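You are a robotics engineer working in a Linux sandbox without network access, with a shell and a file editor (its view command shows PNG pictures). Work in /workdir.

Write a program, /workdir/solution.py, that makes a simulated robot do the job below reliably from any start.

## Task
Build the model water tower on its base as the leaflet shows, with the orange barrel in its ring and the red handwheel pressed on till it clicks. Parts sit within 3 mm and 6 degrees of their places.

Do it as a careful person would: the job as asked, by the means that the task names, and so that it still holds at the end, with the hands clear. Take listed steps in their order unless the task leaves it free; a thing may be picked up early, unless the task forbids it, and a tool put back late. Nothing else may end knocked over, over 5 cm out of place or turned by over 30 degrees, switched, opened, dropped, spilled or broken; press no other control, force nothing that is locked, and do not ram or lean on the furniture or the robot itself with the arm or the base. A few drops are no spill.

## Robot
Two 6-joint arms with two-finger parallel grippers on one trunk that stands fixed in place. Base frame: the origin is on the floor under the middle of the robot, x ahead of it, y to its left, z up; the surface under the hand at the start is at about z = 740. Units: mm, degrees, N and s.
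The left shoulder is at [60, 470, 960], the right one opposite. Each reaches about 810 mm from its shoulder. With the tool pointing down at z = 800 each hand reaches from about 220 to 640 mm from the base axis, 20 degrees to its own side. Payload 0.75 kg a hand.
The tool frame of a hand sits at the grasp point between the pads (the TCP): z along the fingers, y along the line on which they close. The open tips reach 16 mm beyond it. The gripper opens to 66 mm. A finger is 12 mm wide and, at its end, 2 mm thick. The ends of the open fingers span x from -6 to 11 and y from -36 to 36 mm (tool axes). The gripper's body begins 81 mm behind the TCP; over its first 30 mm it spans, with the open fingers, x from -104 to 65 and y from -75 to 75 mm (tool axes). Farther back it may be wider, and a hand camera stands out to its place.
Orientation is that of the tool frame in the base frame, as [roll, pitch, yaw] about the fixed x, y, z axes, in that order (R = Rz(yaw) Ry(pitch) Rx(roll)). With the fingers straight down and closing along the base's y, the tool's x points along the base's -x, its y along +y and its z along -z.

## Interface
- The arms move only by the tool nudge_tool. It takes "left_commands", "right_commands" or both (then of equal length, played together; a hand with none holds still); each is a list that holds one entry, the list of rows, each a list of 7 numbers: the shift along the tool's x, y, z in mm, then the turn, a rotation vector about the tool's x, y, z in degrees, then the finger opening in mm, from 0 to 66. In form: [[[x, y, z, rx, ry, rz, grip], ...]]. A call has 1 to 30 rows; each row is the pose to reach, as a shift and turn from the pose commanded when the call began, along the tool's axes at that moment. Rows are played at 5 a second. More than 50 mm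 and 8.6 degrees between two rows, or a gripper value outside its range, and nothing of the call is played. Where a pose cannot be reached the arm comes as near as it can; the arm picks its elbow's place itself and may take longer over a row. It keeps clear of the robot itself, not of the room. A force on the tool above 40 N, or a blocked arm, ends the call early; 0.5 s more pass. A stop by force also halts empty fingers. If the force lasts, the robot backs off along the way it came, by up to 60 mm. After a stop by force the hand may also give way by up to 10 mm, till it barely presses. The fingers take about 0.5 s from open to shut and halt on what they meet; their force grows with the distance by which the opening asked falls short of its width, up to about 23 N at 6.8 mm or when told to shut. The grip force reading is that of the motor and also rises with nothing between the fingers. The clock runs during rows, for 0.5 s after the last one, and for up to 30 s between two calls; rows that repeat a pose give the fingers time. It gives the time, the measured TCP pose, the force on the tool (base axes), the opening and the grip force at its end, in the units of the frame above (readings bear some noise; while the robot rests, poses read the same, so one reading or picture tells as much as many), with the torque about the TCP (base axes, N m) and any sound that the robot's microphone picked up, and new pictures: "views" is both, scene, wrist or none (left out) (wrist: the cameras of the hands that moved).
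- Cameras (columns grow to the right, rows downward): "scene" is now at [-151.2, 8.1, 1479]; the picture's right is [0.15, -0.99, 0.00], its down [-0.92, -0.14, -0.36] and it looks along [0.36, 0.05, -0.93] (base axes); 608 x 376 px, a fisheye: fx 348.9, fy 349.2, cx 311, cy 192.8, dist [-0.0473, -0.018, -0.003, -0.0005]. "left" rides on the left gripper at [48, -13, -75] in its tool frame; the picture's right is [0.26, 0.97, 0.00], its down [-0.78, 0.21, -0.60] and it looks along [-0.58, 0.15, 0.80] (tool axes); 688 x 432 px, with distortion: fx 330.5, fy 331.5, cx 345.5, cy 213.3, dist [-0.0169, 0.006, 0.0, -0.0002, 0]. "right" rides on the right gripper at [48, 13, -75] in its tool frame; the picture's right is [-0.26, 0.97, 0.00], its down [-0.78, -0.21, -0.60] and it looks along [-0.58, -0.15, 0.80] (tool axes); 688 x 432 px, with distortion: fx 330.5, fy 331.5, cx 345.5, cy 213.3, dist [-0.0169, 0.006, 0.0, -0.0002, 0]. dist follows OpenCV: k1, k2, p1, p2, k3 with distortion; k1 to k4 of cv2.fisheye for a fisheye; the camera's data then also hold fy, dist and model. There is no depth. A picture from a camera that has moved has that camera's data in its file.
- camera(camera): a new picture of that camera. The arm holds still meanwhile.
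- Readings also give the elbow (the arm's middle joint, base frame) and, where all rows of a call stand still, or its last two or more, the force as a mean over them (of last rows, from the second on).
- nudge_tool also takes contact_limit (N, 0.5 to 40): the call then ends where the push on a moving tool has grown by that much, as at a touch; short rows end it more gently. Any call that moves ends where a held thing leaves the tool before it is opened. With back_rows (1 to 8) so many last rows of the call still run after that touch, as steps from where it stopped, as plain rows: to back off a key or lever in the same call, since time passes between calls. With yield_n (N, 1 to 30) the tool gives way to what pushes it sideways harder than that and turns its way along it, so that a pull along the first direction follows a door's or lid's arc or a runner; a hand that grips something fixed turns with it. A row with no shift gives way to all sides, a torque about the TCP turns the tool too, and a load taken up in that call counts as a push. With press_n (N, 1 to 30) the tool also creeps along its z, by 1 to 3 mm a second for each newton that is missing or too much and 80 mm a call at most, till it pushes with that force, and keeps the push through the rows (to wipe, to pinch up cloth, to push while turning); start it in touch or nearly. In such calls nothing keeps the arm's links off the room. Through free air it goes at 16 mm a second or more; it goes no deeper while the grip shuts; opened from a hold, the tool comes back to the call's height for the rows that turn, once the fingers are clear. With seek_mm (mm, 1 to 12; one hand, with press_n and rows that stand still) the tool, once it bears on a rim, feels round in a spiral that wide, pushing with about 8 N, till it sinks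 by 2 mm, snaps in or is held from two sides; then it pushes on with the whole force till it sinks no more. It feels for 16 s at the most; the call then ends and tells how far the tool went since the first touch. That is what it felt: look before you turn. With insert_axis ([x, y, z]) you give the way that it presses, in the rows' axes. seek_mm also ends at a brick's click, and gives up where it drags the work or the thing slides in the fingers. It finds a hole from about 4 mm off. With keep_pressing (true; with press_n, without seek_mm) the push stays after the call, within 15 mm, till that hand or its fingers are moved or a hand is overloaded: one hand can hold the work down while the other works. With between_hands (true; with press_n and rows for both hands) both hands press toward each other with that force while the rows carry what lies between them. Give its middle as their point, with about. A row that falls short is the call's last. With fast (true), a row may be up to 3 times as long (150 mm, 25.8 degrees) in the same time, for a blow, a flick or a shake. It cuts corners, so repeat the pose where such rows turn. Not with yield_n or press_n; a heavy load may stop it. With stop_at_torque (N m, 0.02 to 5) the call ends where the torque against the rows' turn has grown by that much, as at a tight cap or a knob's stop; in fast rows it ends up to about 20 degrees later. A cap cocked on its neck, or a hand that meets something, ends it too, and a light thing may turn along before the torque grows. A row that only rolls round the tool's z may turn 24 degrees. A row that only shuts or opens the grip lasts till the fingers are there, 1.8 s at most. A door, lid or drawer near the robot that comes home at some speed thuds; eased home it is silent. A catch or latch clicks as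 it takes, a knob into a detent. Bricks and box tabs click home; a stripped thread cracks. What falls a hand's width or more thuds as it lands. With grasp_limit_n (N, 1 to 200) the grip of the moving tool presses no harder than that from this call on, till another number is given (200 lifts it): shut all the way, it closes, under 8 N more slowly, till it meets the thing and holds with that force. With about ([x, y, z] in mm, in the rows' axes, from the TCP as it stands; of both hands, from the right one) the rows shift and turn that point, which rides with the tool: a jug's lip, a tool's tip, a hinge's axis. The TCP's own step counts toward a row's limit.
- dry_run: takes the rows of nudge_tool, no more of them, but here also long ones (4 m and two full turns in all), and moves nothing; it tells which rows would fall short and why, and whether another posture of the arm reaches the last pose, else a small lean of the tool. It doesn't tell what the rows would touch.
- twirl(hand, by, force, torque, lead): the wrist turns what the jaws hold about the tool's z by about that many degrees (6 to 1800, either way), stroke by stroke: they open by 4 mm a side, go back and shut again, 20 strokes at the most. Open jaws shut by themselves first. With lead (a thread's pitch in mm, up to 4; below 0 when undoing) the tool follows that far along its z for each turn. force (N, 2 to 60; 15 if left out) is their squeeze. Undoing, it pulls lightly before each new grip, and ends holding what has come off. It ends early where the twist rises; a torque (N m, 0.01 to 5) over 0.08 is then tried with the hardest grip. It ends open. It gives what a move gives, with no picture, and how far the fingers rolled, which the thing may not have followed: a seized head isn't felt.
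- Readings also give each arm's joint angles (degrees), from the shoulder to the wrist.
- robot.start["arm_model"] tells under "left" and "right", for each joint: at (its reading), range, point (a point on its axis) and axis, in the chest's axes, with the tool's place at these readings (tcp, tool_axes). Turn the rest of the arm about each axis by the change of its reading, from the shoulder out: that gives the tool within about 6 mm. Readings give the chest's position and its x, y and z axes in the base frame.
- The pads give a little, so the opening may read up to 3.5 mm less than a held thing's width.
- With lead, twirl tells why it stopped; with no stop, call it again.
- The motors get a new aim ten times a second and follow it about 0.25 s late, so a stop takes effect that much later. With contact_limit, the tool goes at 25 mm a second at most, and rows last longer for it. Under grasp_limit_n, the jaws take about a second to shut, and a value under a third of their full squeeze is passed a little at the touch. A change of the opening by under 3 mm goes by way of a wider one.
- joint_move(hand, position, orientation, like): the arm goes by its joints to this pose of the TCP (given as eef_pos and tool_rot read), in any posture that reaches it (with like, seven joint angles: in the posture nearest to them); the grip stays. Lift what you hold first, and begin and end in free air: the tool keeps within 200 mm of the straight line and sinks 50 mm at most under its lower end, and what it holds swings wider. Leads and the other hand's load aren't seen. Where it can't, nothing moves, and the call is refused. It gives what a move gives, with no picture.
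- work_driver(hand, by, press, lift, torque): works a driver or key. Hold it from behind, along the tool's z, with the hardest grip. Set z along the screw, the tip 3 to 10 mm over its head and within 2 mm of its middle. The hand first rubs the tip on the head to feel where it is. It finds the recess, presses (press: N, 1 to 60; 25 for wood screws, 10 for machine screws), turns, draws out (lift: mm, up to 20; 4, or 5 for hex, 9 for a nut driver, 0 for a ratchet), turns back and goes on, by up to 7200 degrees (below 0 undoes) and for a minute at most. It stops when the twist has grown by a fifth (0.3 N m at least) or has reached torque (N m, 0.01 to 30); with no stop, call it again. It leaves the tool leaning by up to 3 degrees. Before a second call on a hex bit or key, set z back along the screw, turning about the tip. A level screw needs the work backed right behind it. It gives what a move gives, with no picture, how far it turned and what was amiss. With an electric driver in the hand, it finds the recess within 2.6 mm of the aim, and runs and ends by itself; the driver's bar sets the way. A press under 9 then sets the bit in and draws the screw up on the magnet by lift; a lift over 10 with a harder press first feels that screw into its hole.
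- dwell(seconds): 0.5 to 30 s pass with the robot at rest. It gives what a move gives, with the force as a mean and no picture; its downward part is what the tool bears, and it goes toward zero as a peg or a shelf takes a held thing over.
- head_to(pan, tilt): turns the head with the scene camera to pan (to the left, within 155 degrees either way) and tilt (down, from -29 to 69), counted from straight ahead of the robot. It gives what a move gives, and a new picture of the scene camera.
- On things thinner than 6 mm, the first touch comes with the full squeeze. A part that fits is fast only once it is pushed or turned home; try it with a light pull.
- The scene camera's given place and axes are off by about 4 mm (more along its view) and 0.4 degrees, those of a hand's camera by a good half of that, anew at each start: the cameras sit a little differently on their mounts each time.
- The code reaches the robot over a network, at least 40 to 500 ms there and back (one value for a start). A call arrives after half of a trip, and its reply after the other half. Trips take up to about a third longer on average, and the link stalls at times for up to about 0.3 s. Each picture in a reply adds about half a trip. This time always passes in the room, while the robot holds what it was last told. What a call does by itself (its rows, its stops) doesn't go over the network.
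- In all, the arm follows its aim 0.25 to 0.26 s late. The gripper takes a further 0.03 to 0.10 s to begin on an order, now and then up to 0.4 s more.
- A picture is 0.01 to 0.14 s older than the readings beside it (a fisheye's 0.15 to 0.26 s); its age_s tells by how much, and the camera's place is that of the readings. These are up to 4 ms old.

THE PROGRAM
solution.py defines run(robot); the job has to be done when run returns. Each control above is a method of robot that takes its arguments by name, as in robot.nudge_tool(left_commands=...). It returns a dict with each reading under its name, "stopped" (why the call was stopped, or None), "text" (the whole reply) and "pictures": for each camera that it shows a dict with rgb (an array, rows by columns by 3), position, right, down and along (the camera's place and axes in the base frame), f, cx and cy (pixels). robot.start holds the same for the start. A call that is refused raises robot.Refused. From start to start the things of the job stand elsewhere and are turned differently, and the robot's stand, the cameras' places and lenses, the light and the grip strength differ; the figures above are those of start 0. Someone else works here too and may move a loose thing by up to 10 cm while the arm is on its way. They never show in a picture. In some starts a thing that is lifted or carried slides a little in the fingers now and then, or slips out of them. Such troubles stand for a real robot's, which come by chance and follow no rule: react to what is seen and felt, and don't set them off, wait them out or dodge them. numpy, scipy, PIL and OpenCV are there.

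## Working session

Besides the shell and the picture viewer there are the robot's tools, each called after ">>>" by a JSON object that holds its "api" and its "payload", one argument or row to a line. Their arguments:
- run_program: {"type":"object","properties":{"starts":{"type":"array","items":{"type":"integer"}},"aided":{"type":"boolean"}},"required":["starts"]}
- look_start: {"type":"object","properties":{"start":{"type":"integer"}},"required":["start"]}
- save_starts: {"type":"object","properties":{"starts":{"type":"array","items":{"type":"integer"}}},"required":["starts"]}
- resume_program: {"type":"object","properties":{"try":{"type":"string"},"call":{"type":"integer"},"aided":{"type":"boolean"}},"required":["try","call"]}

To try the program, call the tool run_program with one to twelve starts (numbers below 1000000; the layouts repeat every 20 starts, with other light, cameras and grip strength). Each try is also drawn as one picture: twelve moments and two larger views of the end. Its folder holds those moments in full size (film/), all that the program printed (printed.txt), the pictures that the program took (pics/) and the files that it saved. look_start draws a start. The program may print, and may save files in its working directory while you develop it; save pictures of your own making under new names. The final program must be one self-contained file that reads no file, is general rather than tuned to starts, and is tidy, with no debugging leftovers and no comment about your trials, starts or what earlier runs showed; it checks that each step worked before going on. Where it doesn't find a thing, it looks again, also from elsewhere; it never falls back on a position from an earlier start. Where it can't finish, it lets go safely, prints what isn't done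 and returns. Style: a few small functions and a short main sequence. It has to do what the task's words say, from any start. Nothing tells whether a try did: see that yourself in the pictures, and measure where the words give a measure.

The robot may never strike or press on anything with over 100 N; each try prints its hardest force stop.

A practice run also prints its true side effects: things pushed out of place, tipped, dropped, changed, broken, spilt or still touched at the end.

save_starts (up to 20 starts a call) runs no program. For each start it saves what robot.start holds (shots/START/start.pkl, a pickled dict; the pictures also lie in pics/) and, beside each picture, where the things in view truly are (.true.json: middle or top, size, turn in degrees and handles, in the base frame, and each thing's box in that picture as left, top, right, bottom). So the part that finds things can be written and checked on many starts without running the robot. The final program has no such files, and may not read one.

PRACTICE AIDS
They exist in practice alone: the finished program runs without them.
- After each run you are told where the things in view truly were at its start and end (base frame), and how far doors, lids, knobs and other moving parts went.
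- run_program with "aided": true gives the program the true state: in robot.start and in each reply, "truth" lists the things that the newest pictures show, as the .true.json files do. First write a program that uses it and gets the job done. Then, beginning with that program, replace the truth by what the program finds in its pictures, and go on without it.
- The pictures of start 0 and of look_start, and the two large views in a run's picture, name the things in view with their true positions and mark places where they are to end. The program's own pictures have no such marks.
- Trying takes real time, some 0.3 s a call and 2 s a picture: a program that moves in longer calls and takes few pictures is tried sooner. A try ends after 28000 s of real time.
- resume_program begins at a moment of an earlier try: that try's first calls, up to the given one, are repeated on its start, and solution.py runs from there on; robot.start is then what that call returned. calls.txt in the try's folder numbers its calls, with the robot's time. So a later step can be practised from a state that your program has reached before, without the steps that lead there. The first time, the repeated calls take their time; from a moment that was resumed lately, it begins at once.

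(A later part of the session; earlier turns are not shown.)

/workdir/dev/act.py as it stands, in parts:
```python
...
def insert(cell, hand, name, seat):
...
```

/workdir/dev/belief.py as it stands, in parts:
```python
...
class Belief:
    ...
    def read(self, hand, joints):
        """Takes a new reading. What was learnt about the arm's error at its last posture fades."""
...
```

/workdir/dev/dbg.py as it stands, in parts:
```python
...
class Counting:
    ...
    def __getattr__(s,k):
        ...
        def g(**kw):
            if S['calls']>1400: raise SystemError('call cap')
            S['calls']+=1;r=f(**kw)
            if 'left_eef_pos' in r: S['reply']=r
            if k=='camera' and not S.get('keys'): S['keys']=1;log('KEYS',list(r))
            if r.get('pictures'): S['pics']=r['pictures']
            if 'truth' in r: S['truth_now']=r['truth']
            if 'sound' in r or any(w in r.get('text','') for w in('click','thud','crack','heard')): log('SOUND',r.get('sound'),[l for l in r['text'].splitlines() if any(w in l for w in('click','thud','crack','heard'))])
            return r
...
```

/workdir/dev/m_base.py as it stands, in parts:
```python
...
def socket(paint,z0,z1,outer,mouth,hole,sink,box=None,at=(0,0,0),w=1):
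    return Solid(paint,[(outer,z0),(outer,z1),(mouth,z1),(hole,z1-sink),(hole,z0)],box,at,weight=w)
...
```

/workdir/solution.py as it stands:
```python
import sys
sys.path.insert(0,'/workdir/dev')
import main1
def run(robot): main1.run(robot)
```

```bash
cd /workdir/dev; cat > build.py <<'E'
# build.py [dev]: writes ../solution.py (the final program, or the stub that runs the logging driver)
import sys,re
if sys.argv[1:]==['dev']:
    open('../solution.py','w').write("import sys\nsys.path.insert(0, '/workdir/dev')\nimport main1\n\n\ndef run(robot):\n    main1.run(robot)\n");sys.exit()
out=[open('head.txt').read()]
for m in('geom','arm','belief','kit','vis','cell','find','plan','act'):
    L=[l for l in open(m+'.py').read().splitlines() if not re.match(r'from (geom|arm|belief|kit|vis|cell|find|plan) import',l) and not l.endswith('# DEV')]
    out.append('\n'.join(L).strip('\n')+'\n\n\n')
open('../solution.py','w').write(''.join(out).rstrip('\n')+'\n')
E
cat > head.txt <<'E'
"""Builds the model water tower in the order of its leaflet.

Edge models of the parts are fitted to the pictures. A Kalman filter keeps the parts' poses together with
the errors of the arms' readings. One hand carries a part while the other watches it meet its socket.
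"""
E
sed -i "s/S\['calls'\]>1400/S['calls']>1200 or time.process_time()>600/" dbg.py
python build.py; cd ..; python -c "import solution"; wc solution.py; cp solution.py dev/solution_v1.py; cd dev; (python mk.py 5 > /tmp/a0 2>&1 & python mk.py 9 > /tmp/a1 2>&1; wait); cat /tmp/a0 /tmp/a1
```

```text
 1840 11124 90267 solution.py
done 14 cpu 72
5 sim 913 calls 407 pics 202 bas:r40 leg:l20 leg:l40 leg:l30 leg:l50 fra:r20 pla:r30 lad:l30 pip:l40 gre:r30 cre:r30 roo:r40 whe~:l0 whe:r30 bar:l30
done 14 cpu 90
9 sim 845 calls 387 pics 197 bas:r30 leg:l10 leg:l20 leg:l20 leg:l40 fra:r20 pla:r30 lad:l30 pip:l30 gre:r30 cre:r30 roo:r30 whe:r30 bar:l30
```

```bash
cd /workdir/dev; python build.py dev
```

```text
(no output)
```

>>> {"api": "run_program", "payload": {
  "starts": [45,49,51,42,44,47,48,50]
}}

```text
start 45: the program ran to its end; ended at 1616 s after 628 calls; force stops 0; side effects: none; picture: runs/021_start45/film.png
truly, at the start (base frame, mm): tower base middle [549.0, -39.0, 759.0], turned 170.0 degrees; tower leg middle [617.0, 296.0, 805.0], turned -96.0 degrees; tower leg middle [611.0, 244.0, 805.0], turned -96.0 degrees; tower leg middle [605.0, 191.0, 805.0], turned -96.0 degrees; tower leg middle [599.0, 138.0, 805.0], turned -96.0 degrees; grey brace frame middle [489.0, -431.0, 759.0], turned -176.0 degrees; tower platform middle [617.0, -363.0, 767.0], turned -67.0 degrees; blue standpipe middle [540.0, 285.0, 816.0], turned -96.0 degrees; yellow model ladder middle [533.0, 185.0, 815.0], turned -96.0 degrees; green tank section middle [373.0, -27.0, 761.0], turned 139.0 degrees; cream tank section middle [392.0, -240.0, 769.0], turned 145.0 degrees; red tank roof middle [370.0, -510.0, 760.0], turned 65.0 degrees; orange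 model barrel middle [361.0, 215.0, 756.0], turned -166.0 degrees; red handwheel middle [507.0, 398.0, 746.0], turned 167.0 degrees; rusty roadside barrier middle [655.0, 813.0, 752.0], turned -86.0 degrees; tank board middle [514.0, -298.0, 748.0], turned -87.0 degrees
truly, at the end (base frame, mm): tower base middle [565.0, -86.0, 759.0], turned 170.0 degrees; tower leg middle [535.0, -52.0, 811.0], turned -10.0 degrees; grey brace frame middle [565.0, -94.0, 816.0], turned -100.0 degrees; tower platform middle [566.0, -88.0, 869.0], turned 170.0 degrees; blue standpipe middle [532.0, 284.0, 816.0], turned -94.0 degrees; yellow model ladder middle [525.0, 184.0, 815.0], turned -94.0 degrees; green tank section middle [373.0, -27.0, 761.0], turned 139.0 degrees; cream tank section middle [382.0, -255.0, 769.0], turned 144.0 degrees; red tank roof middle [370.0, -510.0, 760.0], turned 65.0 degrees; orange model barrel middle [361.0, 215.0, 756.0], turned -166.0 degrees; girder board middle [527.0, 224.0, 753.0], turned -94.0 degrees; water tower leaflet middle [813.0, -37.0, 873.0], turned -95.0 degrees; tank board middle [503.0, -316.0, 748.0], turned -88.0 degrees
the frame is not where it should be; trying again
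the platform is not where it should be; trying again
there is no way to grip the ladder; trying again
there is no way to grip the ladder; trying again
there is no way to grip the ladder; trying again
there is no way to grip the ladder; trying again
there is no way to grip the ladder; trying again
there is no way to grip the ladder; trying again
there is no way to grip the ladder; trying again
there is no way to grip the ladder; trying again
there is no way to grip the ladder; trying again
there is no way to grip the ladder; trying again
GAVE UP: the ladder could not be fitted
done 7 cpu 361

start 49: the program ran to its end; ended at 1399 s after 861 calls; force stops 0; side effects: none; picture: runs/021_start49/film.png
truly, at the start (base frame, mm): tower base middle [493.0, -29.0, 759.0], turned -72.0 degrees; tower leg middle [557.0, 323.0, 805.0], turned -99.0 degrees; tower leg middle [549.0, 270.0, 805.0], turned -99.0 degrees; tower leg middle [541.0, 218.0, 805.0], turned -99.0 degrees; tower leg middle [532.0, 166.0, 805.0], turned -99.0 degrees; grey brace frame middle [484.0, -227.0, 764.0], turned 10.0 degrees; tower platform middle [562.0, -378.0, 767.0], turned 24.0 degrees; blue standpipe middle [480.0, 315.0, 816.0], turned -99.0 degrees; yellow model ladder middle [468.0, 215.0, 815.0], turned -99.0 degrees; green tank section middle [371.0, -304.0, 769.0], turned -71.0 degrees; cream tank section middle [331.0, -497.0, 761.0], turned 6.0 degrees; red tank roof middle [433.0, -489.0, 760.0], turned -76.0 degrees; orange model barrel middle [506.0, 244.0, 764.0], turned 153.0 degrees; red handwheel middle [310.0, 6.0, 746.0], turned 147.0 degrees; girder board middle [471.0, 255.0, 753.0], turned -99.0 degrees; tank board middle [455.0, -310.0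, 748.0], turned -90.0 degrees
truly, at the end (base frame, mm): tower base middle [441.0, -74.0, 759.0], turned -60.0 degrees; tower leg middle [542.0, 325.0, 805.0], turned -100.0 degrees; tower leg middle [435.0, -118.0, 811.0], turned -150.0 degrees; tower leg middle [460.0, -20.0, 811.0], turned -60.0 degrees; tower leg middle [398.0, -56.0, 811.0], turned -60.0 degrees; grey brace frame middle [479.0, -242.0, 764.0], turned 12.0 degrees; tower platform middle [561.0, -390.0, 767.0], turned 25.0 degrees; blue standpipe middle [465.0, 316.0, 816.0], turned -99.0 degrees; yellow model ladder middle [455.0, 217.0, 815.0], turned -99.0 degrees; green tank section middle [370.0, -321.0, 769.0], turned -70.0 degrees; cream tank section middle [331.0, -497.0, 761.0], turned 6.0 degrees; red tank roof middle [433.0, -494.0, 760.0], turned -77.0 degrees; orange model barrel middle [494.0, 243.0, 764.0], turned 154.0 degrees; tank board middle [454.0, -325.0, 748.0], turned -89.0 degrees; water tower leaflet middle [721.0, -51.0, 873.0], turned -89.0 degrees; girder board middle [456.0, 257.0, 753.0], turned -99.0 degrees
the left arm cannot reach far enough; trying again
the left arm cannot reach far enough; trying again
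the left arm cannot reach far enough; trying again
there is no way to grip the leg 3; trying again
there is no way to grip the leg 3; trying again
the left arm cannot reach far enough; trying again
the left arm cannot reach far enough; trying again
the leg 3 is not where it should be; trying again
GAVE UP: the leg 3 could not be fitted
done 3 cpu 216

start 51: the program ran to its end; ended at 1123 s after 486 calls; force stops 0; side effects: none; picture: runs/021_start51/film.png
truly, at the start (base frame, mm): tower base middle [546.0, -43.0, 759.0], turned -175.0 degrees; tower leg middle [577.0, 298.0, 805.0], turned -92.0 degrees; tower leg middle [575.0, 245.0, 805.0], turned -92.0 degrees; tower leg middle [573.0, 192.0, 805.0], turned -92.0 degrees; tower leg middle [572.0, 140.0, 805.0], turned -92.0 degrees; grey brace frame middle [540.0, -202.0, 763.0], turned 110.0 degrees; tower platform middle [646.0, -397.0, 761.0], turned -19.0 degrees; blue standpipe middle [502.0, 281.0, 816.0], turned -92.0 degrees; yellow model ladder middle [502.0, 181.0, 815.0], turned -92.0 degrees; green tank section middle [378.0, -212.0, 769.0], turned -54.0 degrees; cream tank section middle [481.0, -488.0, 761.0], turned 123.0 degrees; red tank roof middle [436.0, -336.0, 768.0], turned 59.0 degrees; red handwheel middle [360.0, 1.0, 746.0], turned 177.0 degrees; tank board middle [498.0, -308.0, 748.0], turned -89.0 degrees; water tower leaflet middle [796.0, -93.0, 873.0], turned -91.0 degrees; rusty roadside barrier middle [655.0, 813.0, 752.0], turned -86.0 degrees
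truly, at the end (base frame, mm): tower base middle [499.0, -93.0, 759.0], turned -179.0 degrees; tower leg middle [465.0, -137.0, 811.0], turned -89.0 degrees; tower leg middle [464.0, -65.0, 811.0], turned -89.0 degrees; tower leg middle [537.0, -137.0, 811.0], turned 91.0 degrees; tower leg middle [536.0, -64.0, 811.0], turned 90.0 degrees; grey brace frame middle [501.0, -101.0, 816.0], turned 90.0 degrees; tower platform middle [646.0, -397.0, 761.0], turned -19.0 degrees; blue standpipe middle [499.0, 276.0, 816.0], turned -93.0 degrees; yellow model ladder middle [499.0, 176.0, 815.0], turned -93.0 degrees; green tank section middle [378.0, -212.0, 769.0], turned -54.0 degrees; cream tank section middle [481.0, -488.0, 761.0], turned 123.0 degrees; red tank roof middle [436.0, -336.0, 768.0], turned 59.0 degrees; red handwheel middle [360.0, 1.0, 746.0], turned 177.0 degrees; tank board middle [498.0, -308.0, 748.0], turned -89.0 degrees; girder board middle [496.0, 216.0, 753.0], turned -93.0 degrees; water tower leaflet middle [796.0, -93.0, 873.0], turned -91.0 degrees
the frame is not where it should be; trying again
there is no way to grip the platform; trying again
there is no way to grip the platform; trying again
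there is no way to grip the platform; trying again
there is no way to grip the platform; trying again
there is no way to grip the platform; trying again
there is no way to grip the platform; trying again
there is no way to grip the platform; trying again
there is no way to grip the platform; trying again
there is no way to grip the platform; trying again
there is no way to grip the platform; trying again
GAVE UP: the platform could not be fitted
done 6 cpu 378

start 42: the program ran to its end; ended at 1502 s after 752 calls; force stops 0; side effects: none; picture: runs/021_start42/film.png
truly, at the start (base frame, mm): tower base middle [508.0, -89.0, 759.0], turned -180.0 degrees; tower leg middle [528.0, 249.0, 805.0], turned -89.0 degrees; tower leg middle [529.0, 196.0, 805.0], turned -89.0 degrees; tower leg middle [530.0, 143.0, 805.0], turned -89.0 degrees; tower leg middle [531.0, 90.0, 805.0], turned -89.0 degrees; grey brace frame middle [469.0, -293.0, 763.0], turned 111.0 degrees; tower platform middle [545.0, -442.0, 767.0], turned -111.0 degrees; blue standpipe middle [453.0, 227.0, 816.0], turned -89.0 degrees; yellow model ladder middle [459.0, 127.0, 815.0], turned -89.0 degrees; green tank section middle [337.0, -120.0, 761.0], turned 36.0 degrees; cream tank section middle [307.0, -364.0, 768.0], turned -100.0 degrees; red tank roof middle [406.0, -500.0, 768.0], turned 100.0 degrees; orange model barrel middle [442.0, 86.0, 764.0], turned -86.0 degrees; red handwheel middle [296.0, 42.0, 746.0], turned 8.0 degrees; girder board middle [455.0, 167.0, 753.0], turned -89.0 degrees; tank board middle [443.0, -373.0, 748.0], turned -90.0 degrees
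truly, at the end (base frame, mm): tower base middle [482.0, -53.0, 759.0], turned -153.0 degrees; tower leg middle [471.0, -108.0, 811.0], turned -63.0 degrees; tower leg middle [439.0, -44.0, 811.0], turned -63.0 degrees; tower leg middle [536.0, -76.0, 811.0], turned -63.0 degrees; tower leg middle [502.0, -12.0, 811.0], turned -63.0 degrees; grey brace frame middle [487.0, -60.0, 816.0], turned 27.0 degrees; tower platform middle [484.0, -54.0, 869.0], turned -153.0 degrees; blue standpipe middle [487.0, -60.0, 822.0], turned -128.0 degrees; yellow model ladder middle [460.0, -8.0, 821.0], turned -153.0 degrees; green tank section middle [488.0, -59.0, 884.0], turned 123.0 degrees; cream tank section middle [488.0, -59.0, 920.0], turned 59.0 degrees; red tank roof middle [488.0, -59.0, 955.0], turned -127.0 degrees; orange model barrel middle [537.0, 5.0, 770.0], turned -57.0 degrees; red handwheel middle [407.0, -67.0, 776.0], turned -85.0 degrees; tank board middle [443.0, -373.0, 748.0], turned -90.0 degrees; girder board middle [450.0, 171.0, 753.0], turned -89.0 degrees
done 14 cpu 173

start 44: the program ran to its end; ended at 898 s after 365 calls; force stops 1, the hardest at 44 N; side effects: none; picture: runs/021_start44/film.png
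truly, at the start (base frame, mm): tower base middle [498.0, -5.0, 759.0], turned -8.0 degrees; tower leg middle [587.0, 319.0, 805.0], turned -93.0 degrees; tower leg middle [584.0, 266.0, 805.0], turned -93.0 degrees; tower leg middle [581.0, 213.0, 805.0], turned -93.0 degrees; tower leg middle [578.0, 160.0, 805.0], turned -93.0 degrees; grey brace frame middle [411.0, -187.0, 756.0], turned -173.0 degrees; tower platform middle [547.0, -273.0, 766.0], turned 75.0 degrees; blue standpipe middle [511.0, 304.0, 816.0], turned -93.0 degrees; yellow model ladder middle [509.0, 203.0, 815.0], turned -93.0 degrees; green tank section middle [447.0, -501.0, 761.0], turned 79.0 degrees; cream tank section middle [353.0, -414.0, 761.0], turned 2.0 degrees; red tank roof middle [543.0, -478.0, 765.0], turned -145.0 degrees; orange model barrel middle [343.0, 202.0, 756.0], turned -165.0 degrees; red handwheel middle [399.0, 133.0, 750.0], turned 87.0 degrees; tank board middle [512.0, -311.0, 748.0], turned -90.0 degrees; rusty roadside barrier middle [655.0, 813.0, 752.0], turned -86.0 degrees
truly, at the end (base frame, mm): tower base middle [467.0, -36.0, 759.0], turned -13.0 degrees; tower leg middle [576.0, 327.0, 805.0], turned -95.0 degrees; tower leg middle [573.0, 275.0, 805.0], turned -95.0 degrees; tower leg middle [627.0, 151.0, 748.0], turned -93.0 degrees; tower leg middle [717.0, 176.0, 748.0], turned 71.0 degrees; grey brace frame middle [411.0, -187.0, 756.0], turned -173.0 degrees; tower platform middle [547.0, -273.0, 766.0], turned 75.0 degrees; yellow model ladder middle [498.0, 214.0, 815.0], turned -95.0 degrees; green tank section middle [447.0, -501.0, 761.0], turned 79.0 degrees; cream tank section middle [353.0, -414.0, 761.0], turned 2.0 degrees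; red tank roof middle [543.0, -478.0, 765.0], turned -145.0 degrees; orange model barrel middle [343.0, 202.0, 756.0], turned -165.0 degrees; red handwheel middle [392.0, 144.0, 748.0], turned 107.0 degrees; girder board middle [496.0, 254.0, 753.0], turned -95.0 degrees; water tower leaflet middle [802.0, -68.0, 873.0], turned -102.0 degrees; tank board middle [512.0, -311.0, 748.0], turned -90.0 degrees
the leg 1 does not go in; trying again
the leg 1 is stuck in the rack; trying again
there is no way to grip the leg 1; trying again
there is no way to grip the leg 1; trying again
there is no way to grip the leg 1; trying again
there is no way to grip the leg 1; trying again
there is no way to grip the leg 1; trying again
there is no way to grip the leg 1; trying again
there is no way to grip the leg 1; trying again
there is no way to grip the leg 1; trying again
GAVE UP: the leg 1 could not be fitted
done 1 cpu 178

start 47: the program ran to its end; ended at 1191 s after 598 calls; force stops 0; side effects: none; picture: runs/021_start47/film.png
truly, at the start (base frame, mm): tower base middle [535.0, -9.0, 759.0], turned -87.0 degrees; tower leg middle [580.0, 320.0, 805.0], turned -90.0 degrees; tower leg middle [580.0, 267.0, 805.0], turned -90.0 degrees; tower leg middle [580.0, 214.0, 805.0], turned -90.0 degrees; tower leg middle [580.0, 161.0, 805.0], turned -90.0 degrees; grey brace frame middle [521.0, -217.0, 764.0], turned -18.0 degrees; tower platform middle [605.0, -409.0, 764.0], turned 116.0 degrees; blue standpipe middle [505.0, 300.0, 816.0], turned -90.0 degrees; yellow model ladder middle [509.0, 200.0, 815.0], turned -90.0 degrees; green tank section middle [383.0, -9.0, 761.0], turned -47.0 degrees; cream tank section middle [417.0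, -453.0, 766.0], turned -99.0 degrees; red tank roof middle [362.0, -194.0, 766.0], turned -26.0 degrees; orange model barrel middle [419.0, 76.0, 756.0], turned 65.0 degrees; red handwheel middle [504.0, 396.0, 746.0], turned -52.0 degrees; tank board middle [495.0, -297.0, 748.0], turned -91.0 degrees; rusty roadside barrier middle [655.0, 813.0, 752.0], turned -86.0 degrees
truly, at the end (base frame, mm): tower base middle [489.0, 35.0, 759.0], turned -84.0 degrees; tower leg middle [537.0, 5.0, 811.0], turned -85.0 degrees; tower leg middle [465.0, -2.0, 811.0], turned -84.0 degrees; tower leg middle [530.0, 76.0, 811.0], turned 6.0 degrees; tower leg middle [458.0, 70.0, 811.0], turned -174.0 degrees; grey brace frame middle [497.0, 37.0, 816.0], turned 6.0 degrees; tower platform middle [603.0, -416.0, 764.0], turned 114.0 degrees; blue standpipe middle [502.0, 310.0, 816.0], turned -91.0 degrees; yellow model ladder middle [506.0, 209.0, 815.0], turned -91.0 degrees; green tank section middle [383.0, -9.0, 761.0], turned -47.0 degrees; cream tank section middle [414.0, -463.0, 765.0], turned -99.0 degrees; red tank roof middle [357.0, -198.0, 765.0], turned -20.0 degrees; orange model barrel middle [402.0, 79.0, 756.0], turned 71.0 degrees; red handwheel middle [504.0, 396.0, 746.0], turned -52.0 degrees; tank board middle [497.0, -299.0, 748.0], turned -92.0 degrees; green rag middle [677.0, 526.0, 761.0], its own corners [[682.0, 586.0, 742.0], [595.0, 551.0, 742.0], [752.0, 547.0, 764.0], [779.0, 538.0, 741.0]], 24% lying open
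the leg 2 is not where it should be; trying again
the frame is not where it should be; trying again
the frame is not where it should be; trying again
the frame is not where it should be; trying again
the frame is not where it should be; trying again
GAVE UP: the frame is nowhere to be seen
done 5 cpu 287

start 48: the program ran to its end; ended at 1691 s after 983 calls; force stops 0; side effects: none; picture: runs/021_start48/film.png
truly, at the start (base frame, mm): tower base middle [487.0, -1.0, 759.0], turned 20.0 degrees; tower leg middle [599.0, 311.0, 805.0], turned -92.0 degrees; tower leg middle [597.0, 258.0, 805.0], turned -92.0 degrees; tower leg middle [595.0, 205.0, 805.0], turned -92.0 degrees; tower leg middle [593.0, 152.0, 805.0], turned -92.0 degrees; grey brace frame middle [589.0, -196.0, 761.0], turned -155.0 degrees; tower platform middle [651.0, -406.0, 761.0], turned 83.0 degrees; blue standpipe middle [523.0, 294.0, 816.0], turned -92.0 degrees; yellow model ladder middle [523.0, 194.0, 815.0], turned -92.0 degrees; green tank section middle [407.0, -195.0, 769.0], turned 89.0 degrees; cream tank section middle [387.0, -294.0, 769.0], turned -178.0 degrees; red tank roof middle [470.0, -330.0, 768.0], turned 62.0 degrees; orange model barrel middle [364.0, 182.0, 756.0], turned 10.0 degrees; red handwheel middle [462.0, 417.0, 746.0], turned -8.0 degrees; tank board middle [505.0, -310.0, 748.0], turned -90.0 degrees; rusty roadside barrier middle [655.0, 813.0, 752.0], turned -86.0 degrees
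truly, at the end (base frame, mm): tower base middle [438.0, 49.0, 759.0], turned 13.0 degrees; tower leg middle [462.0, 99.0, 811.0], turned -77.0 degrees; tower leg middle [392.0, 83.0, 811.0], turned -167.0 degrees; tower leg middle [408.0, 13.0, 811.0], turned -77.0 degrees; grey brace frame middle [436.0, 56.0, 816.0], turned -167.0 degrees; tower platform middle [437.0, 50.0, 869.0], turned 14.0 degrees; yellow model ladder middle [448.0, -1.0, 821.0], turned -166.0 degrees; green tank section middle [435.0, 55.0, 884.0], turned -136.0 degrees; cream tank section middle [435.0, 56.0, 920.0], turned -58.0 degrees; red tank roof middle [435.0, 56.0, 955.0], turned -180.0 degrees; orange model barrel middle [364.0, 182.0, 756.0], turned 10.0 degrees; red handwheel middle [462.0, 417.0, 746.0], turned -8.0 degrees; girder board middle [512.0, 249.0, 753.0], turned -94.0 degrees; green rag middle [677.0, 526.0, 761.0], its own corners [[682.0, 586.0, 742.0], [595.0, 551.0, 742.0], [752.0, 547.0, 764.0], [779.0, 538.0, 741.0]], 24% lying open; water tower leaflet middle [785.0, -31.0, 873.0], turned -93.0 degrees; tank board middle [507.0, -308.0, 748.0], turned -90.0 degrees
the leg 1 is not where it should be; trying again
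the leg 3 does not go in; trying again
the leg 3 does not go in; trying again
the leg 3 is not where it should be; trying again
the platform is not seen in the hand; trying again
the platform is not seen in the hand; trying again
there is no way to grip the wheel; trying again
there is no way to grip the wheel; trying again
there is no way to grip the wheel; trying again
there is no way to grip the wheel; trying again
there is no way to grip the wheel; trying again
there is no way to grip the wheel; trying again
there is no way to grip the wheel; trying again
there is no way to grip the wheel; trying again
there is no way to grip the wheel; trying again
there is no way to grip the wheel; trying again
GAVE UP: the wheel could not be fitted
done 12 cpu 313

start 50: the program ran to its end; ended at 1648 s after 751 calls; force stops 0; side effects: none; picture: runs/021_start50/film.png
truly, at the start (base frame, mm): tower base middle [457.0, -93.0, 759.0], turned -89.0 degrees; tower leg middle [480.0, 270.0, 805.0], turned -90.0 degrees; tower leg middle [480.0, 217.0, 805.0], turned -90.0 degrees; tower leg middle [480.0, 164.0, 805.0], turned -90.0 degrees; tower leg middle [480.0, 111.0, 805.0], turned -90.0 degrees; grey brace frame middle [465.0, -290.0, 765.0], turned -90.0 degrees; tower platform middle [539.0, -493.0, 760.0], turned 130.0 degrees; blue standpipe middle [405.0, 250.0, 816.0], turned -90.0 degrees; yellow model ladder middle [409.0, 150.0, 815.0], turned -90.0 degrees; green tank section middle [283.0, -138.0, 761.0], turned -174.0 degrees; cream tank section middle [388.0, -543.0, 761.0], turned -25.0 degrees; red tank roof middle [288.0, -407.0, 768.0], turned 10.0 degrees; orange model barrel middle [535.0, 58.0, 756.0], turned 150.0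 degrees; red handwheel middle [348.0, 352.0, 746.0], turned 175.0 degrees; tank board middle [405.0, -360.0, 748.0], turned -90.0 degrees; girder board middle [405.0, 190.0, 753.0], turned -90.0 degrees
truly, at the end (base frame, mm): tower base middle [434.0, -56.0, 759.0], turned -115.0 degrees; tower leg middle [459.0, -106.0, 811.0], turned -25.0 degrees; tower leg middle [394.0, -75.0, 811.0], turned 155.0 degrees; tower leg middle [490.0, -41.0, 811.0], turned -25.0 degrees; tower leg middle [425.0, -10.0, 811.0], turned -25.0 degrees; grey brace frame middle [442.0, -58.0, 816.0], turned -115.0 degrees; tower platform middle [419.0, 108.0, 772.0], turned 30.0 degrees; blue standpipe middle [403.0, 253.0, 816.0], turned -90.0 degrees; yellow model ladder middle [397.0, -37.0, 821.0], turned -115.0 degrees; green tank section middle [283.0, -138.0, 761.0], turned -174.0 degrees; cream tank section middle [388.0, -543.0, 761.0], turned -25.0 degrees; red tank roof middle [288.0, -407.0, 768.0], turned 10.0 degrees; orange model barrel middle [535.0, 58.0, 756.0], turned 150.0 degrees; red handwheel middle [348.0, 352.0, 746.0], turned 175.0 degrees; girder board middle [403.0, 194.0, 753.0], turned -90.0 degrees; water tower leaflet middle [712.0, -84.0, 873.0], turned -88.0 degrees
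the ladder is not where it should be; trying again
the ladder is not where it should be; trying again
the base is not where it should be; trying again
the base is not where it should be; trying again
the base is not where it should be; trying again
the ladder is not where it should be; trying again
the base is not where it should be; trying again
the base is not where it should be; trying again
the base is not where it should be; trying again
GAVE UP: the ladder could not be fitted
done 7 cpu 282
```

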